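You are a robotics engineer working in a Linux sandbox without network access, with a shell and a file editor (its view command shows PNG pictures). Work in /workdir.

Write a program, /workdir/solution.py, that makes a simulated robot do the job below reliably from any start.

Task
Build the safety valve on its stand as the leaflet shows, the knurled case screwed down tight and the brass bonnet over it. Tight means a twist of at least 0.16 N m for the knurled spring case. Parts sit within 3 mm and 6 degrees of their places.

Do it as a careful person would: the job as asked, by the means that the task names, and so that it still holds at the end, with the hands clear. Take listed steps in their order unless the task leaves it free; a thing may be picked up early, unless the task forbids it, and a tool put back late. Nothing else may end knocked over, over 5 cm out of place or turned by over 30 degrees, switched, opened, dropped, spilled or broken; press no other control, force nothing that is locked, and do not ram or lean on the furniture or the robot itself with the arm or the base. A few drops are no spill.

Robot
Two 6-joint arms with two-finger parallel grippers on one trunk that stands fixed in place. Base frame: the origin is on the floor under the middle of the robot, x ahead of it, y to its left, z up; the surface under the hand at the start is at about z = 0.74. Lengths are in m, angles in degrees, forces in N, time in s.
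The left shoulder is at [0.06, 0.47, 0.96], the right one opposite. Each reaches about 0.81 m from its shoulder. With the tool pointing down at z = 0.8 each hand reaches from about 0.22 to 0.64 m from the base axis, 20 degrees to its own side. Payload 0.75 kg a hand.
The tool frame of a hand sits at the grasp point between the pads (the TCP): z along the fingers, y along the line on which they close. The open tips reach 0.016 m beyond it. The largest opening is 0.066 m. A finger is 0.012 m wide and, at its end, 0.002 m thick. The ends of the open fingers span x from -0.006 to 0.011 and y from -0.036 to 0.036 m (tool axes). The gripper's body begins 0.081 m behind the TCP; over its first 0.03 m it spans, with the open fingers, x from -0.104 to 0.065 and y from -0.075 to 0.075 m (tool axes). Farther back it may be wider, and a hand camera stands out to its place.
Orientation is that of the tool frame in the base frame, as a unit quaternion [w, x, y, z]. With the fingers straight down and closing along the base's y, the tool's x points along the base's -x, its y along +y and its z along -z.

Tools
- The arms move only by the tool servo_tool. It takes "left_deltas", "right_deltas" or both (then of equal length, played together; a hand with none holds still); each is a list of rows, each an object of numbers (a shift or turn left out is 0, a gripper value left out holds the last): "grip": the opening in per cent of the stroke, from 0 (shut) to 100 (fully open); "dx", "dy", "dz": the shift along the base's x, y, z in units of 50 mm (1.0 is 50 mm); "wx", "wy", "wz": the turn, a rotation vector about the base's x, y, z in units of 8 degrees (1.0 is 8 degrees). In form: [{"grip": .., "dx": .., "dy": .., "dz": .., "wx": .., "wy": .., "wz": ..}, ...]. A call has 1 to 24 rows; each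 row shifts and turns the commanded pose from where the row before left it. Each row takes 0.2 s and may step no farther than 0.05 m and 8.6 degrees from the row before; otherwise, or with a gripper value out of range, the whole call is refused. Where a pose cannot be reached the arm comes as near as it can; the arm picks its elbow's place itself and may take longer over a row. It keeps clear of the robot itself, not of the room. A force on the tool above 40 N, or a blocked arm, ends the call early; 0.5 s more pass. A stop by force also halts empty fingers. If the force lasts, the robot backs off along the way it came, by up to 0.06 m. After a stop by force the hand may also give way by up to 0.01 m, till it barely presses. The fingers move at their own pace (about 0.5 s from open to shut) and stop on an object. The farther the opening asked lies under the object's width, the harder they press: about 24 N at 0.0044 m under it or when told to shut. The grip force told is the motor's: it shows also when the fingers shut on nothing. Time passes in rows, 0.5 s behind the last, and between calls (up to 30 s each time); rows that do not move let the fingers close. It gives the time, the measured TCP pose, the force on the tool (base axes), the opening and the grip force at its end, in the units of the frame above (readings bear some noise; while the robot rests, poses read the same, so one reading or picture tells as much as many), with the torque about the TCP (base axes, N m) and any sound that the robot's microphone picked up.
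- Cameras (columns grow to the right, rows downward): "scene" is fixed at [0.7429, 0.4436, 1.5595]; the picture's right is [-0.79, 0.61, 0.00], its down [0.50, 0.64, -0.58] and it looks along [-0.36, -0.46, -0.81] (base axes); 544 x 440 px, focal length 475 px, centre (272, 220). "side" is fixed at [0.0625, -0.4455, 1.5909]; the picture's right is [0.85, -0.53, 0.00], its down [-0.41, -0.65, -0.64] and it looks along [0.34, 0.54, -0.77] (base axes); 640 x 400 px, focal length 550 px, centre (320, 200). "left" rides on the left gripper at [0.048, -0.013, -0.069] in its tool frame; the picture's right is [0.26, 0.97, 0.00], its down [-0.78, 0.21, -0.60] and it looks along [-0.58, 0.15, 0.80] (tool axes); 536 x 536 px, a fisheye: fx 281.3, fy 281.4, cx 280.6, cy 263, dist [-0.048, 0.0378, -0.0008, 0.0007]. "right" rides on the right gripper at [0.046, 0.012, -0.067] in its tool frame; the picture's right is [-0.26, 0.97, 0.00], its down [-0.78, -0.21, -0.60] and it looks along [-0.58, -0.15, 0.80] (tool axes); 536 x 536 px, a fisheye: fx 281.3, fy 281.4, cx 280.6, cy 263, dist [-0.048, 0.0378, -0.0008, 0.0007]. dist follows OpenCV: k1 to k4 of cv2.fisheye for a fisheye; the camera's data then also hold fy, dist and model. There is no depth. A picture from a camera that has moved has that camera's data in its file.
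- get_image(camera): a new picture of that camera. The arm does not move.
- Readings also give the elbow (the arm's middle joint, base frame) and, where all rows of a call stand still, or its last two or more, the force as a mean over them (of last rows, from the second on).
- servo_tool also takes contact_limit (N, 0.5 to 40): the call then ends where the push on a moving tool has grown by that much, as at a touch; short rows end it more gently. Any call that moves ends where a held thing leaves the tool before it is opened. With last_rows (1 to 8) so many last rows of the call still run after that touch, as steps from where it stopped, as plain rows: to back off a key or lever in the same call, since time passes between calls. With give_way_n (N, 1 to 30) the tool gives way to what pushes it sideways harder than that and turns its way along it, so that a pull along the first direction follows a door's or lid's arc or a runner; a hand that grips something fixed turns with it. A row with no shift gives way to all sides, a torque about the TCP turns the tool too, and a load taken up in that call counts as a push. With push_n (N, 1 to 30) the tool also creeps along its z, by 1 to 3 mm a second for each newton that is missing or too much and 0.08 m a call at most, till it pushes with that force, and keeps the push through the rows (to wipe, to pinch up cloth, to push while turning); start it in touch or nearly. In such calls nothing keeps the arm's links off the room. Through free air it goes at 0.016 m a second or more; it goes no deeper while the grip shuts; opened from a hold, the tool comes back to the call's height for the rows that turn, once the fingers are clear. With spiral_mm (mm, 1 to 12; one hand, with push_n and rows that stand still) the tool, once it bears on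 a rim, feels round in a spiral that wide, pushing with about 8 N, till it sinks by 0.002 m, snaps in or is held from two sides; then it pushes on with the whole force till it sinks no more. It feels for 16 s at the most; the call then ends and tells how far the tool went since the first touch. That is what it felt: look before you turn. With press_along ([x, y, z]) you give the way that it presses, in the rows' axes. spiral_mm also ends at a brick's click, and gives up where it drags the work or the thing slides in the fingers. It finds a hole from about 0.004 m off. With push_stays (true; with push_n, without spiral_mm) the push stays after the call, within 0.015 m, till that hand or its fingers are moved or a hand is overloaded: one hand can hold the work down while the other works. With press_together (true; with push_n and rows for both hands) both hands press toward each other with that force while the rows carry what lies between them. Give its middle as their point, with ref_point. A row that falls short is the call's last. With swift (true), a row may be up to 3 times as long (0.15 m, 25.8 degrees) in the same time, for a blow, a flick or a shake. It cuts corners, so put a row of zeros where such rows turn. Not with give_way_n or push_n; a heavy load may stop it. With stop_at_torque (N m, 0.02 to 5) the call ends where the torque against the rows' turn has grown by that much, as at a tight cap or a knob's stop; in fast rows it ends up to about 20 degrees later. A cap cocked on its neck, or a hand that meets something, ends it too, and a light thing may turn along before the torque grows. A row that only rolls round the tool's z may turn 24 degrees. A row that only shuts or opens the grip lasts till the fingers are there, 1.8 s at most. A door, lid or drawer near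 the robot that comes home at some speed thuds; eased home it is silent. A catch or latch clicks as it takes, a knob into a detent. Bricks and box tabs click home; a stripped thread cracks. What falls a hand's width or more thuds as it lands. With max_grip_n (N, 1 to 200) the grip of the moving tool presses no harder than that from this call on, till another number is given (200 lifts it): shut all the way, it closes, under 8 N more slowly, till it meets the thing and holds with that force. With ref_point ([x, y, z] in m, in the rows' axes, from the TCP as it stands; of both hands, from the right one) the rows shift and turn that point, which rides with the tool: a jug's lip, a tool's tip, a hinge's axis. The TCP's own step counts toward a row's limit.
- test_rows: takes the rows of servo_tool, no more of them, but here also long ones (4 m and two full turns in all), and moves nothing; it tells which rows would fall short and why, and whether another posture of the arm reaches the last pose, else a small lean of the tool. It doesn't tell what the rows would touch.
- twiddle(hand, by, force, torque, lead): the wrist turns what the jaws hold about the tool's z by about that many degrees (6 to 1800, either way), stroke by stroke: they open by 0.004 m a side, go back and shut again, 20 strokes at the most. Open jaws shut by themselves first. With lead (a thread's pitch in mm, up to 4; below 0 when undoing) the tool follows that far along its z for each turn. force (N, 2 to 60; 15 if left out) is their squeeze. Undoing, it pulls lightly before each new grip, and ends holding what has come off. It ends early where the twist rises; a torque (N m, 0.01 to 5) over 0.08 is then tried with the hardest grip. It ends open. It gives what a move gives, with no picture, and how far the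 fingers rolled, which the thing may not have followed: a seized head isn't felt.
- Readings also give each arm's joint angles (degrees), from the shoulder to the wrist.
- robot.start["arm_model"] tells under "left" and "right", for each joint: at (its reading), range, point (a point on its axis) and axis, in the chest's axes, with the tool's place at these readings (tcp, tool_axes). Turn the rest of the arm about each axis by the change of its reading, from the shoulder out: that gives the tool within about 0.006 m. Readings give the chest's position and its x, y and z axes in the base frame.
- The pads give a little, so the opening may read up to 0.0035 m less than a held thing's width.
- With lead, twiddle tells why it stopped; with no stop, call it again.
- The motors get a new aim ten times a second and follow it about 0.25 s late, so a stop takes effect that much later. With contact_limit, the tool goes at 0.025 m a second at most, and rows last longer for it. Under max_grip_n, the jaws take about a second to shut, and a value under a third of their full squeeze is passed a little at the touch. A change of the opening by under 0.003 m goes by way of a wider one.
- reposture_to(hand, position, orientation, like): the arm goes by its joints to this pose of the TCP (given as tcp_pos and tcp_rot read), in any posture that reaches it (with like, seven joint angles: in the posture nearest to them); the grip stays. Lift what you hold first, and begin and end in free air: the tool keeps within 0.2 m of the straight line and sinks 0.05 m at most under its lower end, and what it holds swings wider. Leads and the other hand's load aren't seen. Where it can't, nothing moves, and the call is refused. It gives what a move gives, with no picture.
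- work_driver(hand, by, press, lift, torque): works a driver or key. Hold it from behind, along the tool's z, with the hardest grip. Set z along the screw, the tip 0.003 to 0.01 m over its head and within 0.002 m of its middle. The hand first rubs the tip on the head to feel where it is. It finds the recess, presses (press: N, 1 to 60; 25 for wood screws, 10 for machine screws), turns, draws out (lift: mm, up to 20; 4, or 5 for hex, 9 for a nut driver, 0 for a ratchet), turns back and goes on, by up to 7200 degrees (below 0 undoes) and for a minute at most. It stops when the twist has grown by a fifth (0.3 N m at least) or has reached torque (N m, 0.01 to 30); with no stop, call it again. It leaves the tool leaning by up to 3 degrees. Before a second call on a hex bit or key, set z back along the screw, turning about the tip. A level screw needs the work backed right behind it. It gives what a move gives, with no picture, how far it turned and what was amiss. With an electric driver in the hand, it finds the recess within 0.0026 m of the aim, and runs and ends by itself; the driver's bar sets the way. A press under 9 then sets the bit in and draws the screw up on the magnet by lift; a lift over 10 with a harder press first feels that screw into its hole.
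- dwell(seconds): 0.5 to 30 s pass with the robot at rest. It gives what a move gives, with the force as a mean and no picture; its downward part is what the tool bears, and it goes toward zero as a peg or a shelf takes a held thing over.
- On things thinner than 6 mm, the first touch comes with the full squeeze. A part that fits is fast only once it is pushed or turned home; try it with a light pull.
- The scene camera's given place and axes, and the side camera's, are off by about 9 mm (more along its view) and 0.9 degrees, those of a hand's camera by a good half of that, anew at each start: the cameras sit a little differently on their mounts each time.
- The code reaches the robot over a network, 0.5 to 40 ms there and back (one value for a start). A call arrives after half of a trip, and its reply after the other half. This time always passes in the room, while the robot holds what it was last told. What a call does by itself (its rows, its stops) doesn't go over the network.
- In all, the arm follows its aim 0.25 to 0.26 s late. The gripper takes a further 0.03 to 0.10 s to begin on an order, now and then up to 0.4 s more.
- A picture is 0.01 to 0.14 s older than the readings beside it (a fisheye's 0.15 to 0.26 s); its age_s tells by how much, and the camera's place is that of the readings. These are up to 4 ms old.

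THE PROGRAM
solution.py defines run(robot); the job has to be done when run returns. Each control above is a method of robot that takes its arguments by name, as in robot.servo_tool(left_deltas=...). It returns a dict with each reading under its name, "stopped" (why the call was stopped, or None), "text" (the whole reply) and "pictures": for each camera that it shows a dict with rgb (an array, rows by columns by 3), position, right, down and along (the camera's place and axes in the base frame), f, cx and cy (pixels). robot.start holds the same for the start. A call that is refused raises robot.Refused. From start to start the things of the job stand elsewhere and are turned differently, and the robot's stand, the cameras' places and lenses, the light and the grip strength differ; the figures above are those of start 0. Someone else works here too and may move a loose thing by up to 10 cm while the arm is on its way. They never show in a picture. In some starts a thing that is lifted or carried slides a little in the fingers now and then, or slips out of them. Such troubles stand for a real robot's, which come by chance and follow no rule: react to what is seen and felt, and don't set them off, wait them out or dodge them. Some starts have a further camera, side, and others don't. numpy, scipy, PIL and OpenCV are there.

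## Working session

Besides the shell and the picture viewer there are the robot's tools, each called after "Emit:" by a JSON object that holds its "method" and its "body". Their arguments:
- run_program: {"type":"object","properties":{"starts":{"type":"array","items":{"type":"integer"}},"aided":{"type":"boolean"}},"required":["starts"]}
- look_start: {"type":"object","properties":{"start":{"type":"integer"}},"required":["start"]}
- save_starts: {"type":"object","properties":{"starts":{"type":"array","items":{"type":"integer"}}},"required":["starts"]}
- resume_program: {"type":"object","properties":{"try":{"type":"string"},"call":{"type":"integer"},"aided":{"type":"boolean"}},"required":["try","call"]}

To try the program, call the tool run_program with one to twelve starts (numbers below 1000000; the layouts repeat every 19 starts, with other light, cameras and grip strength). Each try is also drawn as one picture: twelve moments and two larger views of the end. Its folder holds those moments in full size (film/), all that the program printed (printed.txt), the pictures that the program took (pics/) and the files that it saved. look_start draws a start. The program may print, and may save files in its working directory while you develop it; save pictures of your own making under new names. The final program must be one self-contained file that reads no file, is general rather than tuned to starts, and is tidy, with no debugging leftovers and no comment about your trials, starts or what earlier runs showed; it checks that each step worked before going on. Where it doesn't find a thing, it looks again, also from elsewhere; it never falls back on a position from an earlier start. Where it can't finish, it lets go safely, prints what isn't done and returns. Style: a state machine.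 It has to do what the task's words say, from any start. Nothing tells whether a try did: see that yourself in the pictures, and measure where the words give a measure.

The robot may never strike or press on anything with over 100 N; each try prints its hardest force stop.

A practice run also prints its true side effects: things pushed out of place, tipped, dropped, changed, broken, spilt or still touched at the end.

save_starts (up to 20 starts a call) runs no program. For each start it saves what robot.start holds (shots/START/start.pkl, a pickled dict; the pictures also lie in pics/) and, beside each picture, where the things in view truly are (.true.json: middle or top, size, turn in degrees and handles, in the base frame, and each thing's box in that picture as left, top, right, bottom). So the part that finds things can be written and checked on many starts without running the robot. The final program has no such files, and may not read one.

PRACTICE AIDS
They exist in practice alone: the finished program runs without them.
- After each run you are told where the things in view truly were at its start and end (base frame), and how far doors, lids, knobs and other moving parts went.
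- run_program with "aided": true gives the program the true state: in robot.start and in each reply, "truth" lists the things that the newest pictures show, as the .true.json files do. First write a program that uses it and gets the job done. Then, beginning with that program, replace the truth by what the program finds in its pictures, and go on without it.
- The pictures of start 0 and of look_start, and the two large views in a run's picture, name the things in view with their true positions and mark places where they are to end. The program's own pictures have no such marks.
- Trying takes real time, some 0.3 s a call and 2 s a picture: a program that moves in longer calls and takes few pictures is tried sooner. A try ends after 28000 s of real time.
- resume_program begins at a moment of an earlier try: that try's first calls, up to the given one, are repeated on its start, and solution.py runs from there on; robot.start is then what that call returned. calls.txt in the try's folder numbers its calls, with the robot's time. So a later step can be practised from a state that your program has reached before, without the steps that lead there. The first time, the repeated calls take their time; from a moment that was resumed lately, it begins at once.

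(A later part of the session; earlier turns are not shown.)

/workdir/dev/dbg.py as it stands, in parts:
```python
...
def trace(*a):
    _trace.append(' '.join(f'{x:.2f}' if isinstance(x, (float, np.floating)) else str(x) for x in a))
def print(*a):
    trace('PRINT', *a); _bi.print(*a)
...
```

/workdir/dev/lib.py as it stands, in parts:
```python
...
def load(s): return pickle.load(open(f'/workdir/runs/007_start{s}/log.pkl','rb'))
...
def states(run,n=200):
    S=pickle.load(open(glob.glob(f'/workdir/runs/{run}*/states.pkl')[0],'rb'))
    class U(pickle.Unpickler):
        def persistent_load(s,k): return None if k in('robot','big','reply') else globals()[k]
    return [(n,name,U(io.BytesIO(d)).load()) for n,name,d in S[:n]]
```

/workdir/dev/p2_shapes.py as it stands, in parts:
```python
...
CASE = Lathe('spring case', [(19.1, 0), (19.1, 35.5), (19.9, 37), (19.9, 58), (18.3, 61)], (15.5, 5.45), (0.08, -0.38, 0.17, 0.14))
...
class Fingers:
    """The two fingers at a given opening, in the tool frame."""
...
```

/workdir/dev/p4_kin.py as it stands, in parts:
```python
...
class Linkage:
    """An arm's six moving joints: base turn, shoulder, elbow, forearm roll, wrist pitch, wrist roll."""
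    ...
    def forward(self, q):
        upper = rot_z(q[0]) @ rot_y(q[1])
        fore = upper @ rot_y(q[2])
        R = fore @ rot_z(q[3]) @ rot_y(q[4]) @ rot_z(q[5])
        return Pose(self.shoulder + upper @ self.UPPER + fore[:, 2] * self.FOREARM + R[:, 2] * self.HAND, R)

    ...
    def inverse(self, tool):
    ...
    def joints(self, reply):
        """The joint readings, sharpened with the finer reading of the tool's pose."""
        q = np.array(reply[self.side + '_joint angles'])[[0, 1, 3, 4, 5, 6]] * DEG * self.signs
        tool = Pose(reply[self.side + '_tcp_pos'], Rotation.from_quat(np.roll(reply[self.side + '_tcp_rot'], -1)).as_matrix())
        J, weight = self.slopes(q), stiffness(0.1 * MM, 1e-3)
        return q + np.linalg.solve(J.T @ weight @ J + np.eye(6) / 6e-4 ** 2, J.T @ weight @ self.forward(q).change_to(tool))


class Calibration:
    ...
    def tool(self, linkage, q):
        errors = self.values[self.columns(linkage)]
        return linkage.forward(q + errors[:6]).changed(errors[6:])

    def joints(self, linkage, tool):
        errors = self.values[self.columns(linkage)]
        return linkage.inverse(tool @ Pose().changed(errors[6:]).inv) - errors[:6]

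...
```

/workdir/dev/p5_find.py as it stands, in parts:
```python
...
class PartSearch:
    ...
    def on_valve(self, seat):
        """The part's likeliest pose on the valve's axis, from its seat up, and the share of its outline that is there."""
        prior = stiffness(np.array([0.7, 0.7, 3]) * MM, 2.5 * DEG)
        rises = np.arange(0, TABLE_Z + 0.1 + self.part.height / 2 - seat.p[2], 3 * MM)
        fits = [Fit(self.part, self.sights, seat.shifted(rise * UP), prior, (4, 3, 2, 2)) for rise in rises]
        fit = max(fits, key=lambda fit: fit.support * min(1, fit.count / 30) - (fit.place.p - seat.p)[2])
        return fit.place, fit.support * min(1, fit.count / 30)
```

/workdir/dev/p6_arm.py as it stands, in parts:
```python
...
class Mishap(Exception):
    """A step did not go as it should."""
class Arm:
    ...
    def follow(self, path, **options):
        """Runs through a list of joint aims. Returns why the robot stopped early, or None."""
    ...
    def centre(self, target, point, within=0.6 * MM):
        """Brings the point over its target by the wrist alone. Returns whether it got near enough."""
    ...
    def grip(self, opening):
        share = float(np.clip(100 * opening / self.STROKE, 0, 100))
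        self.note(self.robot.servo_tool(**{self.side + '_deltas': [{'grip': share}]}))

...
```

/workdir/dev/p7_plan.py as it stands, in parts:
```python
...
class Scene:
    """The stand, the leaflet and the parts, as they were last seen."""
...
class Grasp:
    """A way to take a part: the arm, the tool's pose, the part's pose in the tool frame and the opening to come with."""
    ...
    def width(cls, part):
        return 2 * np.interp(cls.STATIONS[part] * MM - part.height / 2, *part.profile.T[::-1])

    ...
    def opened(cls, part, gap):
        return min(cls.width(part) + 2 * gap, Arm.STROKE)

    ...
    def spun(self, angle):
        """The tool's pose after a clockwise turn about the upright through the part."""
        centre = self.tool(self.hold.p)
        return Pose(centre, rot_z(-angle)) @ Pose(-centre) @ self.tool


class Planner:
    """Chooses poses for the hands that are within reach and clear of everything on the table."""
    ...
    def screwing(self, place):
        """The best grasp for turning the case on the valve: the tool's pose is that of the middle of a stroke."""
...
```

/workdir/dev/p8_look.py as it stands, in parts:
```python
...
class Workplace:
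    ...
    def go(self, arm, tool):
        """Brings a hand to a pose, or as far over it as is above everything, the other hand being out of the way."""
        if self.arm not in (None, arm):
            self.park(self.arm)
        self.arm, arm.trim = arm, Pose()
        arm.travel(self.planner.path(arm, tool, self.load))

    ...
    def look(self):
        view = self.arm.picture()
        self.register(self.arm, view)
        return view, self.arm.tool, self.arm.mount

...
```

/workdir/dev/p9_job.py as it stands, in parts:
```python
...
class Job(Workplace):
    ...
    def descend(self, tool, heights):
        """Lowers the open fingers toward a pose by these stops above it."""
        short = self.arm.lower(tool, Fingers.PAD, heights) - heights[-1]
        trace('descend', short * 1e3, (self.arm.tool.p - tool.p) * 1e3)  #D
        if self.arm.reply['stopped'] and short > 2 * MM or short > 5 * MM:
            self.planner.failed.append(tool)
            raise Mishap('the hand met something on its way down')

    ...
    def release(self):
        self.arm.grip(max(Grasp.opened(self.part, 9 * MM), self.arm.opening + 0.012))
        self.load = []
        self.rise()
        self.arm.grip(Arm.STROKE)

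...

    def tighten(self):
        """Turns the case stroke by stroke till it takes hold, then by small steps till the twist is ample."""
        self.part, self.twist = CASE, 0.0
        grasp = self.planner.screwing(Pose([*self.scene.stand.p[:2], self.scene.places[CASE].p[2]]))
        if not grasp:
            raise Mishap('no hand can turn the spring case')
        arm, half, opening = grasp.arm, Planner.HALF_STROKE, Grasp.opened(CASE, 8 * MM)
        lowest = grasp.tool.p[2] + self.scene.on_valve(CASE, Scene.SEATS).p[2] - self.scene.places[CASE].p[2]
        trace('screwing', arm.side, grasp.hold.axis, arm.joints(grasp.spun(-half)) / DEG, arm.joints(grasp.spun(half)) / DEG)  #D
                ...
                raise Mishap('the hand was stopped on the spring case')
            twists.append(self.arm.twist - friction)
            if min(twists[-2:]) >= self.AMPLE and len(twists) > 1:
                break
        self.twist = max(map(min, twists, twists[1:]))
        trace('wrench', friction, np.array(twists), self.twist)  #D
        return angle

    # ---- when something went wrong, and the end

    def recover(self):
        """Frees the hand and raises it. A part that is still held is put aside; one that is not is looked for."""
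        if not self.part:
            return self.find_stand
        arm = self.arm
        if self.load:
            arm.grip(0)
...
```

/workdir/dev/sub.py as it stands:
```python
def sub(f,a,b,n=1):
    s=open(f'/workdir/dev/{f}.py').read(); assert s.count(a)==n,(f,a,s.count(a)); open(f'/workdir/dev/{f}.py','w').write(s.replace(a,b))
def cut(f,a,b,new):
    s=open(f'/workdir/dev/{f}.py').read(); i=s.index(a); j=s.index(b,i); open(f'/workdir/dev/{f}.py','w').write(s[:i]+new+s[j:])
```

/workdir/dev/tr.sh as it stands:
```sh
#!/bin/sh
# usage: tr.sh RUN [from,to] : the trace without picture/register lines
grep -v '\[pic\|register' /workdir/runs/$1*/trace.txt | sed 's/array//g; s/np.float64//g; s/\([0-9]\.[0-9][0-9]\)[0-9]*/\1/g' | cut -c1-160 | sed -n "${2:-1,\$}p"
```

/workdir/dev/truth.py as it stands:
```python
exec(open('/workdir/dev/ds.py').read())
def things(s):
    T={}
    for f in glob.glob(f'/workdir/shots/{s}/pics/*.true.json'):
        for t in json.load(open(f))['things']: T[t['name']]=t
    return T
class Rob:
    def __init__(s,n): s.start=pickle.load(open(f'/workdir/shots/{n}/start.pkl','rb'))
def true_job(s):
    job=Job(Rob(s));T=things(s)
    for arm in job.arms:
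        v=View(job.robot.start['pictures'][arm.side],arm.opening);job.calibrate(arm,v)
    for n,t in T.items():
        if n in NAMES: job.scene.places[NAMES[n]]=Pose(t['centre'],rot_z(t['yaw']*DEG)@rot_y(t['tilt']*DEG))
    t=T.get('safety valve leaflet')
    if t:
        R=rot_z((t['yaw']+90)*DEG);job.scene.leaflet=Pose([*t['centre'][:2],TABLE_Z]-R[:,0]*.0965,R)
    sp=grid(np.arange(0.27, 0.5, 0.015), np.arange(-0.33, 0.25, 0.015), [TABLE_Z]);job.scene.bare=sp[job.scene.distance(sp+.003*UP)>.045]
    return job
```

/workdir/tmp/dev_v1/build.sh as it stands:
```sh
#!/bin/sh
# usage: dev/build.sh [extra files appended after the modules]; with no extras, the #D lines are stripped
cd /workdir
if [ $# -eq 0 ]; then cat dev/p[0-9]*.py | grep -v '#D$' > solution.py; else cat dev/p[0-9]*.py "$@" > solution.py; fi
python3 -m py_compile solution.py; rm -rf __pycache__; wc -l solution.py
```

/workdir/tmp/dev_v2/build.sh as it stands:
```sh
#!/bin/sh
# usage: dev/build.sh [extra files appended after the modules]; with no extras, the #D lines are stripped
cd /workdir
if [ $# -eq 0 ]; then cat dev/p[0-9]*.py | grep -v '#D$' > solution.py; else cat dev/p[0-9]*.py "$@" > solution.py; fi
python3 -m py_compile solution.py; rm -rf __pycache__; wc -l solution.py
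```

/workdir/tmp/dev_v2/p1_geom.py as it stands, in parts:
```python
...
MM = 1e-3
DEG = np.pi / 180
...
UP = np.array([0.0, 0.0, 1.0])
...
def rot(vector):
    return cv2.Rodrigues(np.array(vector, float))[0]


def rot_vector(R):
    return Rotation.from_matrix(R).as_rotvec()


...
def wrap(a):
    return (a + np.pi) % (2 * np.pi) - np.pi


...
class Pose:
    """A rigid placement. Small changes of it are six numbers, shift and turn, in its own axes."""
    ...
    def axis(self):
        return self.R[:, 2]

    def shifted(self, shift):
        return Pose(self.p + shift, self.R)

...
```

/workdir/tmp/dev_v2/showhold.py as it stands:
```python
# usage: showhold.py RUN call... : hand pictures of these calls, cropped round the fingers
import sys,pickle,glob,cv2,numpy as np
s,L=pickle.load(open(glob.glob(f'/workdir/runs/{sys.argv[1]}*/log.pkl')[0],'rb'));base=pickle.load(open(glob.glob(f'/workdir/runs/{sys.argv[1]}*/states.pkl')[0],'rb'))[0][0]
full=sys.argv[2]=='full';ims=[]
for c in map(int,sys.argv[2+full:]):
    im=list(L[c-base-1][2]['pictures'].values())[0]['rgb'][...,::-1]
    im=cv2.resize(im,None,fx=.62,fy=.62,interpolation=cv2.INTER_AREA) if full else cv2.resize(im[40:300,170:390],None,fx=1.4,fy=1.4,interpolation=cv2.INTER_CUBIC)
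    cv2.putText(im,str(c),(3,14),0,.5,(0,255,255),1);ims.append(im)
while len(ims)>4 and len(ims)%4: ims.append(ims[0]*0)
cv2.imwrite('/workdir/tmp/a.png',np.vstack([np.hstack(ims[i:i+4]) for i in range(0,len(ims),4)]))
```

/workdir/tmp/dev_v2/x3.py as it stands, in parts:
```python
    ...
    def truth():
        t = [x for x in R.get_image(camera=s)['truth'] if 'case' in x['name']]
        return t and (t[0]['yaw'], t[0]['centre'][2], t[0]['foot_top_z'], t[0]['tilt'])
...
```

View /workdir/runs/020_start12/film.png

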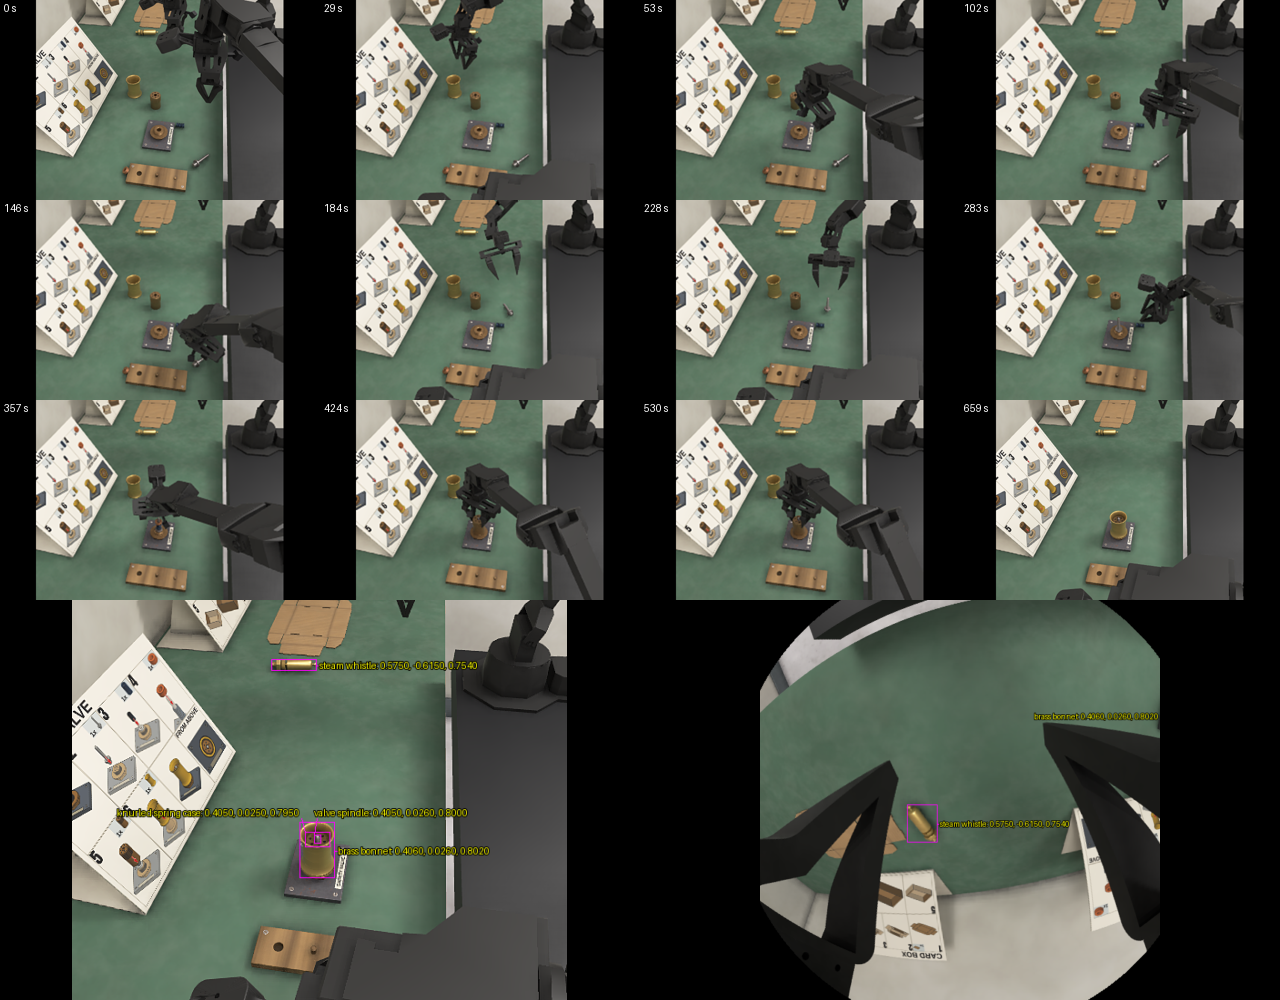

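```bash
cd /workdir
cat > tmp/t.py <<'E'
exec(open('/workdir/dev/lib.py').read())
run,side,a,b=sys.argv[1],sys.argv[2],int(sys.argv[3]),int(sys.argv[4])
st,L=pickle.load(open(glob.glob(f'/workdir/runs/{run}*/log.pkl')[0],'rb'));K=Linkage(side)
cmd=K.forward(K.joints(st))
for i,(n,kw,r) in enumerate(L[:b],1):
    rows=kw.get(side+'_deltas',[]);qs=[]
    for w in rows:
        cmd=Pose(cmd.p+.05*np.array([w.get(k,0) for k in('dx','dy','dz')]),rot(8*DEG*np.array([w.get(k,0) for k in('wx','wy','wz')]))@cmd.R);qs.append(K.inverse(cmd))
    if i>=a and rows:
        q=K.joints(r);qs=np.array(qs)
        print(i,len(rows),'grip' in rows[0],f't{r["t"]:.1f} z{K.forward(q).p[2]*1e3:.1f} cz{cmd.p[2]*1e3:.1f}','q',q[:3]/DEG,'cmd-q',(K.inverse(cmd)-q)[:5]/DEG,'span',np.ptp(qs,axis=0)[:3]/DEG,r[side+'_wrist_force'])
E
python3 tmp/t.py 018_start2 left 218 250; python3 dev/showhold.py 020_start12 111 114 139 142
```

```text
218 1 True t292.4 z867.8 cz867.8 q [-55.13  42.01  62.61] cmd-q [ 0.05  1.05 -1.94 -0.04  0.94] span [0. 0. 0.] [-1.7, 1.8, 0.1]
219 4 False t293.9 z850.4 cz847.5 q [-55.13  43.7   62.92] cmd-q [ 0.15  0.82 -0.97 -0.15  0.46] span [0.03 0.84 1.78] [-1.3, 0.9, 0.7]
220 4 False t295.2 z834.8 cz832.2 q [-55.1   44.69  64.19] cmd-q [ 0.02  0.93 -1.22 -0.19  0.92] span [0.   0.86 0.78] [-0.3, -1.2, 1.2]
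221 2 False t296.2 z827.8 cz824.6 q [-55.1   45.33  64.39] cmd-q [-0.02  0.86 -0.98 -0.31  0.56] span [0.   0.31 0.22] [-0.9, 0.3, 0.5]
222 1 True t297.6 z826.9 cz824.6 q [-55.09  45.44  64.38] cmd-q [-0.03  0.75 -0.97 -0.33  0.57] span [0. 0. 0.] [0.3, -1.1, 5.9]
223 19 False t303.2 z827.0 cz837.5 q [-54.91  46.18  62.99] cmd-q [-0.58 -1.71  1.06  0.93 -1.67] span [0.32 1.75 0.76] [0.0, 0.4, -11.0]
224 1 True t305.2 z827.0 cz837.5 q [-54.9   46.19  62.98] cmd-q [-0.59 -1.71  1.07  0.92 -1.66] span [0. 0. 0.] [0.2, 1.1, 0.1]
225 19 False t309.5 z822.0 cz827.8 q [-54.91  46.21  63.9 ] cmd-q [-0.08 -0.04 -1.1  -0.05  0.69] span [0.43 1.17 0.91] [1.4, -1.9, -0.3]
226 1 False t310.2 z822.1 cz830.3 q [-54.92  46.2   63.91] cmd-q [-0.16 -0.36 -0.96 -0.45  0.82] span [0. 0. 0.] [1.4, -1.6, -1.3]
227 1 False t311.0 z821.6 cz831.4 q [-54.89  46.22  63.98] cmd-q [-0.23 -0.54 -0.96 -0.13  0.89] span [0. 0. 0.] [1.7, -2.4, -1.1]
228 1 True t312.4 z821.7 cz831.4 q [-54.88  46.1   64.21] cmd-q [-0.24 -0.42 -1.19 -0.14  0.94] span [0. 0. 0.] [1.7, -2.3, 0.4]
229 19 False t316.8 z822.1 cz837.0 q [-54.7   46.71  63.  ] cmd-q [-0.79 -2.2   1.07  0.72 -1.45] span [0.32 1.47 0.97] [2.3, -1.1, -13.6]
230 1 True t317.7 z822.8 cz837.0 q [-54.85  46.75  62.83] cmd-q [-0.64 -2.24  1.24  0.93 -2.45] span [0. 0. 0.] [-0.2, -0.1, -1.0]
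231 19 False t322.1 z817.1 cz827.3 q [-54.87  46.72  63.93] cmd-q [-0.12 -0.51 -1.1  -0.27  0.62] span [0.43 1.17 0.9 ] [1.3, -2.2, -0.9]
232 1 False t322.8 z817.4 cz829.7 q [-54.89  46.7   63.91] cmd-q [-0.19 -0.82 -0.94 -0.35  0.74] span [0. 0. 0.] [2.5, -3.8, -1.5]
233 1 False t323.5 z818.8 cz831.0 q [-54.87  46.52  63.99] cmd-q [-0.25 -0.8  -0.94 -0.14  0.94] span [0. 0. 0.] [3.0, -3.6, -1.5]
234 1 True t325.0 z818.9 cz831.0 q [-54.88  46.51  63.98] cmd-q [-0.24 -0.8  -0.94 -0.26  0.74] span [0. 0. 0.] [2.2, -2.8, -0.4]
235 19 False t329.3 z819.6 cz836.5 q [-54.71  47.04  62.89] cmd-q [-0.78 -2.49  1.21  0.78 -1.56] span [0.32 1.47 0.97] [3.3, -1.7, -8.7]
236 1 True t330.2 z823.1 cz836.5 q [-54.78  47.05  62.2 ] cmd-q [-0.71 -2.5   1.9   0.99 -3.05] span [0. 0. 0.] [-0.6, 0.5, -1.5]
237 19 False t334.6 z816.0 cz826.8 q [-54.81  46.97  63.68] cmd-q [-0.18 -0.72 -0.83 -0.06  0.66] span [0.43 1.16 0.89] [1.4, -1.9, -1.2]
238 1 False t335.4 z816.8 cz829.3 q [-54.79  46.86  63.73] cmd-q [-0.29 -0.94 -0.73 -0.33  0.76] span [0. 0. 0.] [2.7, -4.7, -1.2]
239 1 False t336.1 z818.0 cz830.4 q [-54.8   46.49  64.21] cmd-q [-0.32 -0.73 -1.13 -0.19  1.18] span [0. 0. 0.] [3.1, -4.0, -0.8]
240 1 True t337.0 z818.6 cz830.4 q [-54.79  46.43  64.22] cmd-q [-0.33 -0.67 -1.14 -0.21  1.  ] span [0. 0. 0.] [1.4, 0.1, -0.1]
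241 19 False t343.4 z819.1 cz836.1 q [-54.62  47.13  62.82] cmd-q [-0.86 -2.53  1.31  0.78 -1.64] span [0.32 1.48 0.97] [1.4, -1.0, -10.7]
242 1 True t344.3 z822.8 cz836.1 q [-54.69  47.09  62.19] cmd-q [-0.79 -2.49  1.93  1.2  -2.83] span [0. 0. 0.] [2.1, -1.0, -1.8]
243 19 False t348.6 z815.3 cz826.3 q [-54.72  47.03  63.7 ] cmd-q [-0.27 -0.74 -0.82  0.15  0.88] span [0.43 1.17 0.89] [2.9, -3.8, -0.5]
244 1 False t349.5 z816.0 cz828.8 q [-54.74  46.88  63.87] cmd-q [-0.33 -0.92 -0.84 -0.33  1.13] span [0. 0. 0.] [3.1, -4.1, -0.5]
245 1 False t350.2 z816.7 cz829.9 q [-54.86  46.82  63.86] cmd-q [-0.26 -1.01 -0.76 -0.31  0.77] span [0. 0. 0.] [2.8, -5.0, -0.6]
246 1 False t350.9 z817.1 cz830.5 q [-54.87  46.76  63.88] cmd-q [-0.27 -1.05 -0.75 -0.01  0.69] span [0. 0. 0.] [2.4, -4.9, -1.1]
247 1 True t351.9 z817.3 cz830.5 q [-54.83  46.63  64.08] cmd-q [-0.31 -0.91 -0.95 -0.12  0.59] span [0. 0. 0.] [1.5, -0.2, 0.6]
248 19 False t356.2 z817.8 cz835.5 q [-54.71  47.22  62.91] cmd-q [-0.78 -2.58  1.24  0.86 -1.46] span [0.31 1.43 0.95] [1.5, -0.9, -8.5]
249 1 True t357.6 z817.8 cz835.5 q [-54.68  47.22  62.9 ] cmd-q [-0.8  -2.59  1.25  0.88 -1.45] span [0. 0. 0.] [0.4, 1.1, 0.4]
250 19 False t361.9 z815.1 cz825.8 q [-54.69  47.17  63.49] cmd-q [-0.29 -0.84 -0.59  0.03  0.7 ] span [0.43 1.18 0.9 ] [2.5, -3.2, -1.4]
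```

View /workdir/tmp/a.png

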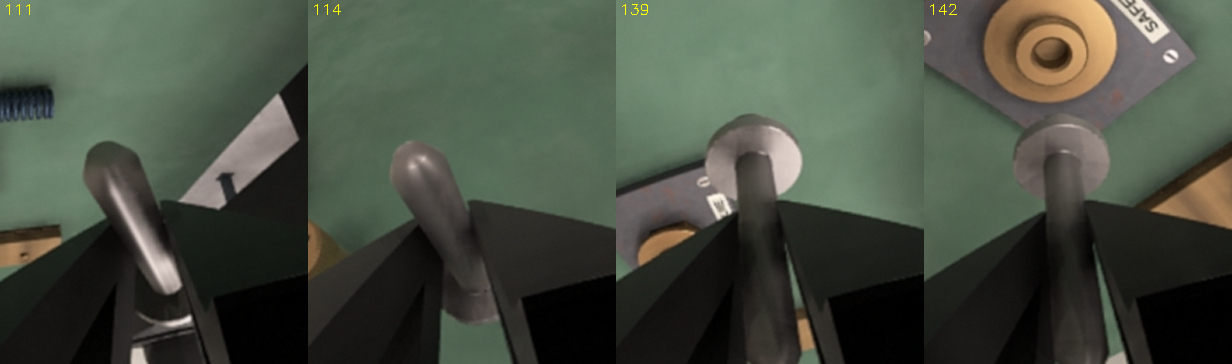

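```bash
cd /workdir; python3 - <<'E'
exec(open('dev/sub.py').read())
cut('p9_job','    def tighten(self):','    # ---- when something went wrong','''    def turn(self, start, end, rows=1, **options):
        """Turns the hand about the valve from one angle of the stroke to another. Returns whether it was stopped."""
        arm, grasp = self.arm, self.grasp
        angles = np.linspace(start, end, int(abs(end - start) / (6.5 * DEG)) + 2)[1:]
        if abs(grasp.hold.axis[0]) < 0.05:
            path = [arm.aim + np.r_[np.zeros(5), angle - start] for angle in angles]
        else:
            path = [arm.joints(grasp.spun(angle)) for angle in angles]
        return bool(arm.follow(path * rows, **options))

    def tighten(self):
        """Turns the case stroke by stroke till it takes hold, then by small steps till the twist is ample."""
        self.part, self.twist = CASE, 0.0
        seat = self.scene.on_valve(CASE, Scene.SEATS)
        self.grasp = grasp = self.planner.screwing(seat.shifted((self.scene.places[CASE].p - seat.p) * UP / 3))
        if not grasp:
            raise Mishap('no hand can turn the spring case')
        arm, half, opening = grasp.arm, Planner.HALF_STROKE, Grasp.opened(CASE, 8 * MM)
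        trace('screwing', arm.side, grasp.hold.axis, arm.joints(grasp.spun(-half)) / DEG, arm.joints(grasp.spun(half)) / DEG)  #D
        self.go(arm, grasp.spun(-half))
        self.look()
        arm.grip(opening)
        self.descend(grasp.spun(-half), (0.024, 0.008, 0))
        free_twists, seated, wrenches = [0.08], False, 0
        for _ in range(24):
            arm.centre(grasp.spun(-half), Fingers.PAD, 1.2 * MM)
            arm.grip(0)
            if abs(arm.opening - Grasp.width(CASE)) > 4 * MM:
                raise Mishap('the fingers did not close on the spring case')
            if seated:
                self.wrench(np.median(free_twists))
                seated, wrenches = self.twist > self.TIGHT / 2, wrenches + 1
            else:
                seated = self.turn(-half, half, stop_at_torque=0.1) or arm.twist > np.median(free_twists) + 0.12
                free_twists += [] if seated else [arm.twist]
                trace('stroke', seated, wrap(rot_vector(grasp.tool.R @ arm.tool.R.T)[2]) / DEG, arm.twist, (arm.tool(Fingers.PAD) - grasp.tool(Fingers.PAD)) * 1e3, arm.opening * 1e3)  #D
            arm.grip(opening)
            if self.twist >= (self.AMPLE if wrenches < 2 else self.TIGHT):
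                break
            if self.turn(wrap(rot_vector(grasp.tool.R @ arm.tool.R.T)[2]), -half):
                raise Mishap('the open hand was stopped at the spring case')
        self.release()
        if self.twist < self.TIGHT:
            raise Mishap('the spring case did not become tight')
        return self.inspect

    def wrench(self, friction):
        """Turns on by small steps, and notes the twist that the case holds against."""
        angles, twists = np.arange(0, 43, 3) * DEG - Planner.HALF_STROKE, []
        for start, end in zip(angles, angles[1:]):
            if self.turn(start, end, rows=3):
                raise Mishap('the hand was stopped on the spring case')
            twists.append(self.arm.twist - friction)
            if len(twists) > 1 and min(twists[-2:]) >= self.AMPLE:
                break
        self.twist = max(map(min, twists, twists[1:]))
        trace('wrench', friction, np.array(twists), self.twist)  #D

''')
E
dev/build.sh dev/dbg.py
```

```text
1793 solution.py
```

Emit:
{"method": "run_program", "body": {"starts": [4,13,5,15,6,1], "aided": true}}

```text
start 4: the program ran to its end; ended at 636 s after 421 calls; force stops 0; side effects: none; picture: runs/021_start4/film.png
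truly, at the start (base frame, m): valve spindle middle [0.457, -0.135, 0.776], turned -100.0 degrees; valve spring middle [0.38, -0.066, 0.748], turned -179.0 degrees; spring collar middle [0.479, 0.264, 0.744], turned -70.0 degrees; brass bonnet middle [0.285, -0.029, 0.778], turned 83.0 degrees; knurled spring case middle [0.499, -0.017, 0.77], turned -62.0 degrees; safety valve leaflet middle [0.724, 0.077, 0.873], turned -93.0 degrees
truly, at the end (base frame, m): valve spindle middle [0.405, 0.025, 0.8], turned -89.0 degrees; valve spring middle [0.406, 0.026, 0.796], turned 143.0 degrees; spring collar middle [0.405, 0.025, 0.816], turned -105.0 degrees; brass bonnet middle [0.405, 0.024, 0.802], turned 109.0 degrees; knurled spring case middle [0.405, 0.025, 0.795], turned -81.0 degrees; steam whistle middle [0.575, -0.615, 0.754], turned -82.0 degrees
carry: the right arm was stopped: stopped in row 7 (right hand): the held thing left the tool; the commanded pose is now the measured one
take: the spring slipped out of the fingers
take: the spring slipped out of the fingers
insert: the spring did not go home
The valve is built; the case holds 0.25 N m.
cpu 39

start 13: the program ran to its end; ended at 535 s after 353 calls; force stops 0; side effects: none; picture: runs/021_start13/film.png
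truly, at the start (base frame, m): valve spindle middle [0.327, -0.207, 0.776], turned 105.0 degrees; valve spring middle [0.49, 0.07, 0.748], turned -75.0 degrees; spring collar middle [0.292, -0.111, 0.744], turned -115.0 degrees; brass bonnet middle [0.539, -0.237, 0.778], turned 125.0 degrees; knurled spring case middle [0.404, -0.241, 0.77], turned 138.0 degrees
truly, at the end (base frame, m): valve spindle middle [0.405, -0.125, 0.8], turned 73.0 degrees; valve spring middle [0.404, -0.125, 0.796], turned -42.0 degrees; spring collar middle [0.405, -0.125, 0.816], turned -148.0 degrees; brass bonnet middle [0.405, -0.125, 0.802], turned 105.0 degrees; knurled spring case middle [0.405, -0.125, 0.795], turned 110.0 degrees
insert: the spindle did not go home
insert: the collar did not go home
The valve is built; the case holds 0.27 N m.
cpu 34

start 5: the program ran to its end; ended at 528 s after 328 calls; force stops 0; side effects: none; picture: runs/021_start5/film.png
truly, at the start (base frame, m): valve spindle middle [0.534, 0.104, 0.776], turned -70.0 degrees; valve spring middle [0.424, -0.023, 0.765], turned 126.0 degrees; spring collar middle [0.313, 0.11, 0.744], turned -164.0 degrees; brass bonnet middle [0.42, -0.132, 0.778], turned 168.0 degrees; knurled spring case middle [0.546, -0.051, 0.77], turned 114.0 degrees
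truly, at the end (base frame, m): valve spindle middle [0.405, 0.025, 0.8], turned -77.0 degrees; valve spring middle [0.406, 0.025, 0.796], turned 104.0 degrees; spring collar middle [0.406, 0.024, 0.816], turned -159.0 degrees; brass bonnet middle [0.405, 0.025, 0.802], turned -172.0 degrees; knurled spring case middle [0.405, 0.025, 0.795], turned 139.0 degrees; steam whistle middle [0.575, -0.615, 0.754], turned -82.0 degrees
The valve is built; the case holds 0.26 N m.
cpu 44

start 15: the program ran to its end; ended at 512 s after 307 calls; force stops 0; side effects: none; picture: runs/021_start15/film.png
truly, at the start (base frame, m): valve spindle middle [0.227, 0.011, 0.776], turned -6.0 degrees; valve spring middle [0.397, 0.279, 0.755], turned 33.0 degrees; spring collar middle [0.42, -0.03, 0.754], turned -113.0 degrees; brass bonnet middle [0.484, -0.096, 0.778], turned -77.0 degrees; knurled spring case middle [0.274, -0.104, 0.77], turned -107.0 degrees
truly, at the end (base frame, m): valve spindle middle [0.405, 0.025, 0.8], turned 107.0 degrees; valve spring middle [0.405, 0.025, 0.796], turned 12.0 degrees; spring collar middle [0.406, 0.025, 0.816], turned -106.0 degrees; brass bonnet middle [0.405, 0.025, 0.802], turned -69.0 degrees; knurled spring case middle [0.405, 0.025, 0.795], turned -94.0 degrees; steam whistle middle [0.575, -0.615, 0.754], turned -82.0 degrees
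truly, parts that move: card box left front ear turns from 90 (shut) to 0 (open) degrees: 0 at the start, 0 to 0 on the way, 0 at the end
The valve is built; the case holds 0.29 N m.
cpu 53

start 6: the program ran to its end; ended at 487 s after 294 calls; force stops 0; side effects: none; picture: runs/021_start6/film.png
truly, at the start (base frame, m): valve spindle middle [0.263, -0.119, 0.776], turned -167.0 degrees; valve spring middle [0.341, 0.141, 0.755], turned -130.0 degrees; spring collar middle [0.437, 0.079, 0.758], turned -135.0 degrees; brass bonnet middle [0.54, -0.148, 0.778], turned 154.0 degrees; knurled spring case middle [0.456, -0.174, 0.77], turned -68.0 degrees
truly, at the end (base frame, m): valve spindle middle [0.405, -0.075, 0.8], turned -176.0 degrees; valve spring middle [0.405, -0.075, 0.796], turned -93.0 degrees; spring collar middle [0.405, -0.076, 0.816], turned -146.0 degrees; brass bonnet middle [0.405, -0.075, 0.802], turned 163.0 degrees; knurled spring case middle [0.405, -0.075, 0.795], turned -40.0 degrees
The valve is built; the case holds 0.25 N m.
cpu 42

start 1: the program ran to its end; ended at 515 s after 327 calls; force stops 0; side effects: none; picture: runs/021_start1/film.png
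truly, at the start (base frame, m): valve spindle middle [0.285, 0.102, 0.776], turned 5.0 degrees; valve spring middle [0.508, 0.036, 0.755], turned 53.0 degrees; spring collar middle [0.485, 0.221, 0.744], turned 4.0 degrees; brass bonnet middle [0.292, -0.021, 0.778], turned -102.0 degrees; knurled spring case middle [0.475, -0.08, 0.77], turned -65.0 degrees; safety valve leaflet middle [0.648, 0.167, 0.873], turned -95.0 degrees
truly, at the end (base frame, m): valve spindle middle [0.405, 0.125, 0.8], turned 14.0 degrees; valve spring middle [0.404, 0.125, 0.796], turned 59.0 degrees; spring collar middle [0.405, 0.125, 0.816], turned -2.0 degrees; brass bonnet middle [0.405, 0.126, 0.802], turned -72.0 degrees; knurled spring case middle [0.405, 0.125, 0.795], turned -86.0 degrees; steam whistle middle [0.575, -0.515, 0.754], turned -82.0 degrees; card box left front ear middle [0.491, -0.663, 0.741], turned to 0.0 degrees (shut 90.0, open 0.0); card box left inner wall middle [0.575, -0.608, 0.741], turned to 0.0 degrees (shut 90.0, open 0.0); card box left wall top middle [0.575, -0.635, 0.741], turned to 0.0 degrees (shut 90.0, open 0.0); card box left outer wall middle [0.575, -0.662, 0.741], turned to 0.0 degrees (shut 90.0, open 0.0)
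truly, parts that move: card box left inner wall turns from 90 (shut) to 0 (open) degrees: 0 at the start, 0 to 0 on the way, 0 at the end; card box left outer wall turns from 90 (shut) to 0 (open) degrees: 0 at the start, 0 to 0 on the way, 0 at the end; card box left front ear turns from 90 (shut) to 0 (open) degrees: 0 at the start, 0 to 0 on the way, 0 at the end; card box left wall top turns from 90 (shut) to 0 (open) degrees: 0 at the start, 0 to 0 on the way, 0 at the end
insert: the spring case did not go home
The valve is built; the case holds 0.32 N m.
cpu 34
```

```bash
cd /workdir; cp -r dev tmp/dev_v3; dev/tr.sh 021_start4 | sed -n '/plan call.*spindle/,/inspect spring 0/p' | tail -n +14 | head -90; for s in 13 1; do echo ---- $s; dev/tr.sh 021_start$s/ | grep -B5 -A7 'PRINT insert'; done; grep -h 'wrench\|stroke True' runs/021*/trace.txt
```

```text
hold 0.97 [-0.04  0.    0.33] [ 0.08  0.05 -0.03] width 7.80
centred True [ 0.54  0.16 19.26] [ 0.09 -0.13  0.  ]
seated [-0.01  1.39  1.1 ] [0.7, -0.5, 3.3] 7.80
== inspect call 81 spindle t=130 cpu=26
inspect spindle 0.92 (([-0.32,  0.09,  0.61]), (0.11))
== plan call 84 spring t=132 cpu=27
plan direct 6.28
plan spring right [-0.71  0.   -0.71] 34.20 [ 37.22  41.32 104.74  85.9   36.1   54.15] goal [406.22  25.61 796.  ] [0. 0. 1.]
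remeasure spring 0.69 58 0.69 [0.89 1.52 0.11] 0.47
descend -1.15 [-0.54 -0.03 30.04]
remeasure spring 0.63 59 0.63 [-0.17 -0.01 -0.02] 0.84
descend 0.57 [ 1.13 -1.19 25.75]
descend 0.21 [-0.24  0.03  0.28]
take [ 5.23  0.12 14.39] [-0.71  0.   -0.7 ] width 15.80 16.20 20.80
hold 0.72 [-0.02  0.34 -0.4 ] [-0.1   0.3   0.11] width 15.80
== carry call 101 spring t=156 cpu=28
   [stopped 102 stopped in row 7 (right hand): the held thing left the tool; the commanded pose is now the measured one ]
PRINT carry: the right arm was stopped: stopped in row 7 (right hand): the held thing left the tool; the commanded pose is now the measured one
== recover call 102 spring t=158 cpu=28
== locate call 106 spring t=162 cpu=28
remeasure bonnet 0.90 248 0.90 [ 0.58  0.22 -0.43] 0.27
remeasure spring case 0.93 400 0.93 [ 0.43  0.25 -0.24] 0.08
search spring 0.86 (([ 380.64, -135.62,  748.  ]), ([0.1, 1. , 0. ]))
== plan call 116 spring t=178 cpu=28
plan direct 6.39
plan spring right [-0.71 -0.   -0.71] 34.20 [ 30.36  36.12 118.23  98.1   36.09  39.81] goal [406.36  25.51 796.  ] [0. 0. 1.]
remeasure spring 0.70 58 0.70 [0.59 0.98 0.08] 1.58
descend 0.16 [-0.46  0.12 31.22]
remeasure spring 0.60 59 0.60 [ 0.07  0.28 -0.  ] 0.50
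descend 1.41 [ 1.76 -0.26 26.46]
descend 0.48 [-0.67 -0.02  0.41]
take [ 4.93  0.52 14.65] [-0.7   0.   -0.71] width 15.70 16.20 20.00
PRINT take: the spring slipped out of the fingers
== recover call 132 spring t=200 cpu=29
   [stopped 133 stopped in row 1 (right hand): the held thing left the tool; the commanded pose is now the measured one ]
== locate call 135 spring t=203 cpu=29
search spring 0.81 (([ 388.26, -194.72,  748.05]), ([-0.25,  0.97, -0.  ]))
== plan call 145 spring t=219 cpu=30
plan direct 6.05
plan spring right [-0.71 -0.   -0.71] 34.20 [ 18.66  39.16 110.23  66.8   51.41  43.69] goal [406.36  25.47 796.  ] [0. 0. 1.]
remeasure spring 0.71 58 0.71 [0.09 1.17 0.03] 0.08
descend -0.07 [ 1.77 -0.23 31.12]
remeasure spring 0.58 59 0.58 [-0.09 -0.57 -0.02] 0.22
descend 1.09 [-0.3   0.9  26.22]
descend -0.48 [-0.33  0.59 -0.48]
take [ 6.56 -0.36 13.39] [-0.71  0.01 -0.7 ] width 16.00 16.20 19.80
PRINT take: the spring slipped out of the fingers
== recover call 162 spring t=241 cpu=30
   [stopped 163 stopped in row 1 (right hand): the held thing left the tool; the commanded pose is now the measured one ]
== locate call 165 spring t=244 cpu=30
search spring 0.93 (([ 397.3 , -226.2 ,  754.97]), ([0., 0., 1.]))
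== plan call 175 spring t=260 cpu=31
plan direct 0.96
plan spring right [-0.17  0.   -0.98] 34.20 [ 36.18  27.4  112.71  -1.65  30.58  11.44] goal [406.31  25.42 796.  ] [0. 0. 1.]
remeasure spring 0.98 58 0.98 [-0.07 -0.56  0.07] 0.02
descend 0.17 [-0.21  0.21 33.64]
remeasure spring 0.97 58 0.97 [-0.48  0.72 -0.05] 0.01
descend -0.67 [ 0.48 -0.72 26.8 ]
descend -0.87 [-0.31 -0.79 -0.87]
take [ 3.05  0.42 13.93] [-0.18  0.   -0.98] width 16.00 16.20 19.60
hold 0.86 [-0.73  0.16  0.22] [ 0.48  0.12 -0.08] width 16.00
== carry call 192 spring t=279 cpu=32
hold 0.84 [-0.03  0.    0.13] [ 0.12  0.04 -0.02] width 16.00
== insert call 195 spring t=283 cpu=32
centred False [ 1.27  1.99 56.28] [ 0.19 -0.19  0.  ]
seated [ 1.27  1.99 56.28] [1.1, 2.5, 0.5] 16.00
PRINT insert: the spring did not go home
hold 0.87 [ 0.08  0.   -0.15] [ 0.11 -0.02 -0.02] width 16.00
== carry call 205 spring t=292 cpu=32
hold 0.89 [0.03 0.01 0.04] [ 0.06  0.09 -0.01] width 16.00
== insert call 208 spring t=295 cpu=32
centred True [ 0.11  0.18 62.78] [-0.05 -0.27  0.  ]
seated [0.58 1.43 0.15] [-1.6, -2.2, 10.5] 16.00
== inspect call 221 spring t=309 cpu=32
inspect spring 0.98 (([0.1 , 0.44, 1.2 ]), (0.12))
---- 13
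---- 1
stroke True 46.34 -0.20 [ 0.47  1.82 -5.31] 39.40
wrench 0.10 [0.15 0.17 0.19 0.19 0.19 0.28 0.2  0.18 0.2  0.14 0.22 0.35 0.32] 0.32
stroke True 50.34 -0.22 [-0.01 -0.3  -5.  ] 39.10
wrench 0.08 [0.17 0.21 0.23 0.21 0.27 0.34] 0.27
stroke True 38.74 -0.22 [ 0.09  0.45 -7.18] 39.80
wrench 0.08 [0.15 0.17 0.19 0.13 0.2  0.19 0.23 0.22 0.29 0.31] 0.29
stroke True 45.14 -0.14 [ 0.28  0.53 -7.25] 39.20
wrench 0.06 [0.14 0.15 0.23 0.23 0.25 0.19 0.24 0.13 0.17 0.25 0.3 ] 0.25
stroke True 50.43 -0.23 [-0.09  1.11 -8.09] 39.50
wrench 0.04 [0.17 0.24 0.17 0.18 0.19 0.26 0.29] 0.26
stroke True 34.44 -0.21 [0.23 0.27 4.18] 39.20
wrench 0.07 [0.1  0.19 0.17 0.23 0.25 0.3 ] 0.25grep: /workdir/runs/021_start13/*/trace.txt: No such file or directory
grep: /workdir/runs/021_start1/*/trace.txt: No such file or directory
```

```bash
cd /workdir; cat > dev/calls.py <<'E'
# usage: calls.py RUN side a b [thing]
exec(open('/workdir/dev/lib.py').read())
run,side,a,b=sys.argv[1],sys.argv[2],int(sys.argv[3]),int(sys.argv[4]);name=sys.argv[5] if len(sys.argv)>5 else None
st,L=pickle.load(open(glob.glob(f'/workdir/runs/{run}/log.pkl')[0],'rb'));base=pickle.load(open(f'/workdir/runs/{run}/states.pkl','rb'))[0][0]
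for i,(n,kw,r) in enumerate(L,1+base):
    if not a<=i<=b: continue
    rows=kw.get(side+'_deltas',[]);T=[(t['centre'],t['tilt']) for t in r.get('truth',[]) if name and t['name'].endswith(name)] if n=='get_image' else ''
    snd=[l for l in r['text'].split('\n') if 'sound' in l or 'heard' in l]
    if side+'_tcp_pos' in r: print(i,n[:5],len(rows),rows[0].get('grip','') if rows else '',f't{r["t"]:.1f}',np.array(r[side+'_tcp_pos'])*1e3,'w',r[side+'_gripper_width'],r[side+'_gripper_force'],r[side+'_wrist_force'],(r['stopped'] or '')[:40],T,*snd)
    else: print(i,n,T)
E
python3 dev/calls.py 021_start4 right 95 165 spring | grep -v "dwell" | cut -c1-150; grep -h hold runs/021_start4/trace.txt | cut -c1-70
```

```text
95 servo 1  t149.3 [381.9 -77.3 784.5] w 0.0342 0.0 [0.0, 0.4, 0.5]  
96 servo 4  t150.7 [381.6 -76.7 765.7] w 0.0342 0.0 [-2.0, -1.1, 2.2]  
97 servo 2  t151.6 [381.7 -76.6 758.6] w 0.0342 0.0 [-1.5, -0.9, 1.3]  
98 servo 1 0.0 t152.5 [382.8 -75.8 759.1] w 0.0158 20.8 [-0.3, -0.9, 1.5]  
99 servo 10  t155.2 [382.5 -77.6 869.3] w 0.0158 20.3 [1.1, 0.7, -2.6]  
101 get_image [([0.382, -0.066, 0.86], 90)]
102 servo 24  t158.3 [387.7 -56.9 869.8] w 0.0002 15.5 [2.3, 1.0, -1.0] stopped in row 7 (right hand): the held   heard: thud
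103 servo 1 0.0 t159.0 [387.6 -57.2 869.5] w 0.0002 15.9 [1.0, 2.1, -1.7]  
104 servo 1 18.484848484848484 t159.9 [386.6 -57.5 868.9] w 0.012 0.1 [1.8, 1.6, -0.4]  
105 servo 1  t160.7 [386.6 -58.  876.7] w 0.012 0.1 [-0.2, 0.5, -1.3]  
106 servo 1 100.0 t161.8 [386.7 -58.  877.2] w 0.066 0.1 [1.1, 1.1, -1.2]  
107 servo 24  t167.1 [371.1 -37.7 904.4] w 0.066 0.0 [-1.3, -2.5, -0.2]  
108 servo 6  t168.8 [387.5 -46.6 922.9] w 0.066 0.0 [-2.7, -4.2, 0.1]  
110 get_image [([0.379, -0.136, 0.748], 90)]
111 servo 12  t172.8 [ 338.4 -103.6  910.9] w 0.066 0.1 [1.8, 1.4, -0.7]  
113 get_image [([0.379, -0.136, 0.748], 90)]
114 servo 12  t176.8 [384.5 -47.9 918.2] w 0.066 0.1 [-2.5, -3.9, -0.2]  
116 get_image [([0.379, -0.136, 0.748], 90)]
117 servo 22  t183.8 [ 380.8 -147.5  873.3] w 0.066 0.0 [1.4, 2.0, -2.8]  
119 get_image [([0.379, -0.136, 0.748], 90)]
120 servo 1 51.81818181818181 t185.8 [ 381.1 -148.3  872.9] w 0.0339 0.1 [2.5, 0.6, -0.7]  
121 servo 13  t189.4 [ 378.3 -147.6  807.6] w 0.0339 0.0 [-1.3, -0.4, 1.7]  
122 servo 4  t190.7 [ 380.4 -146.4  789.7] w 0.0339 0.0 [-1.2, 0.0, 0.9]  
124 get_image [([0.379, -0.136, 0.748], 90)]
125 servo 2  t192.7 [ 382.6 -146.6  784.7] w 0.0339 0.0 [0.0, 0.1, 0.5]  
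126 servo 1  t193.5 [ 380.9 -146.8  784.4] w 0.0339 0.0 [-0.4, -0.5, -0.1]  
127 servo 4  t194.8 [ 379.8 -147.2  764.2] w 0.0339 0.1 [-1.3, -0.8, 1.7]  
128 servo 2  t195.7 [ 380.6 -146.3  758.8] w 0.0339 0.1 [-1.8, -0.7, 1.3]  
129 servo 1 0.0 t196.7 [ 380.7 -146.3  758.5] w 0.0157 20.0 [-1.7, -1.5, 1.6]  
130 servo 10  t199.2 [ 378.5 -148.   870.1] w 0.0161 0.1 [1.1, -0.6, -2.2]  
132 get_image [([0.386, -0.195, 0.748], 90)]
133 servo 1 0.0 t201.0 [ 378.6 -147.6  870.7] w 0.0001 16.0 [-1.1, -0.1, 0.5] stopped in row 1 (right hand): the held  
134 servo 1 18.333333333333332 t201.9 [ 378.5 -147.6  870.8] w 0.0119 0.0 [-0.6, 0.5, 0.5]  
135 servo 1 100.0 t203.0 [ 378.2 -147.4  870.9] w 0.0659 0.1 [-0.4, -0.2, 0.7]  
136 servo 24  t208.3 [ 350.3 -125.7  886.3] w 0.0659 0.0 [-2.7, -1.3, -0.1]  
137 servo 10  t210.8 [ 378.3 -139.1  911.3] w 0.0659 0.0 [-2.5, -1.9, 0.2]  
139 get_image [([0.386, -0.195, 0.748], 90)]
140 servo 10  t214.7 [ 326.9 -190.   906.5] w 0.0659 0.0 [2.5, 2.1, -1.0]  
142 get_image [([0.386, -0.195, 0.748], 90)]
143 servo 10  t218.3 [ 379.2 -139.2  916.7] w 0.0659 0.0 [-2.2, -1.6, -0.9]  
145 get_image [([0.386, -0.195, 0.748], 90)]
146 servo 17  t223.8 [ 390.6 -206.6  871. ] w 0.0659 0.1 [2.5, 1.6, -1.1]  
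148 get_image [([0.386, -0.195, 0.748], 90)]
149 servo 1 51.81818181818181 t225.9 [ 390.  -206.5  871.4] w 0.0336 0.1 [2.2, 2.1, -0.3]  
150 servo 13  t229.4 [ 389.5 -207.6  806.8] w 0.0336 0.0 [0.0, -0.8, 1.0]  
151 servo 4  t230.7 [ 393.6 -206.4  789.2] w 0.0336 0.0 [-2.2, -1.4, 1.1]  
153 get_image [([0.386, -0.195, 0.748], 90)]
154 servo 2  t232.7 [ 391.7 -205.4  784.5] w 0.0336 0.1 [-1.4, -0.6, 1.7]  
155 servo 4  t234.1 [ 390.9 -205.7  765.4] w 0.0336 0.0 [-0.9, 0.5, 1.1]  
156 servo 2  t235.0 [ 391.9 -205.6  757.9] w 0.0336 0.1 [-2.0, -0.4, 1.2]  
157 servo 1  t235.7 [ 393.6 -206.5  756.7] w 0.0336 0.0 [-0.5, 0.2, -0.8]  
158 servo 1  t236.4 [ 392.6 -206.3  756.9] w 0.0336 0.0 [0.3, 0.1, -0.9]  
159 servo 1 0.0 t237.3 [ 391.7 -206.   757.6] w 0.016 19.8 [1.4, -0.6, -0.3]  
160 servo 10  t239.8 [ 393.  -206.3  869.5] w 0.0027 0.0 [0.4, -0.7, -2.5]   heard: thud
162 get_image [([0.396, -0.227, 0.755], 180)]
163 servo 1 0.0 t241.6 [ 392.8 -206.7  869.5] w 0.0 15.5 [-0.7, 0.3, 0.0] stopped in row 1 (right hand): the held  
164 servo 1 18.18181818181818 t242.5 [ 391.8 -206.6  869.8] w 0.0122 0.1 [-1.4, 0.1, -0.2]  
165 servo 1 100.0 t243.7 [ 392.8 -206.4  869.7] w 0.0661 0.1 [0.1, -0.6, -0.8]  
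hold 0.95 [ 8.83 -0.4  23.47] [-0.46  0.87  0.18] width 7.80
hold 0.94 [-0.04 -0.07  1.06] [-0.04  0.02  0.02] width 7.80
hold 0.97 [-0.04  0.    0.33] [ 0.08  0.05 -0.03] width 7.80
hold 0.72 [-0.02  0.34 -0.4 ] [-0.1   0.3   0.11] width 15.80
hold 0.86 [-0.73  0.16  0.22] [ 0.48  0.12 -0.08] width 16.00
hold 0.84 [-0.03  0.    0.13] [ 0.12  0.04 -0.02] width 16.00
hold 0.87 [ 0.08  0.   -0.15] [ 0.11 -0.02 -0.02] width 16.00
hold 0.89 [0.03 0.01 0.04] [ 0.06  0.09 -0.01] width 16.00
hold 0.74 [-0.19 -0.09 -0.21] [-0.07  0.05  0.01] width 21.90
hold 0.76 [-0.06 -0.1   0.18] [ 0.08 -0.24 -0.01] width 21.90
hold 0.89 [-0.12  0.08 -0.03] [ 0.13  0.31 -0.05] width 39.50
hold 0.90 [ 0.11 -0.01 -0.06] [-0.05  0.06  0.02] width 39.50
hold 0.91 [-0.1  -0.07  0.11] [ 0.01  0.02 -0.  ] width 39.50
hold 0.79 [-0.1   0.1   0.28] [ 1.82  0.22 -0.32] width 48.00
hold 0.83 [ 0.17 -0.06 -1.51] [ 0.16 -0.03 -0.03] width 48.00
PRINT The valve is built; the case holds 0.25 N m.
```

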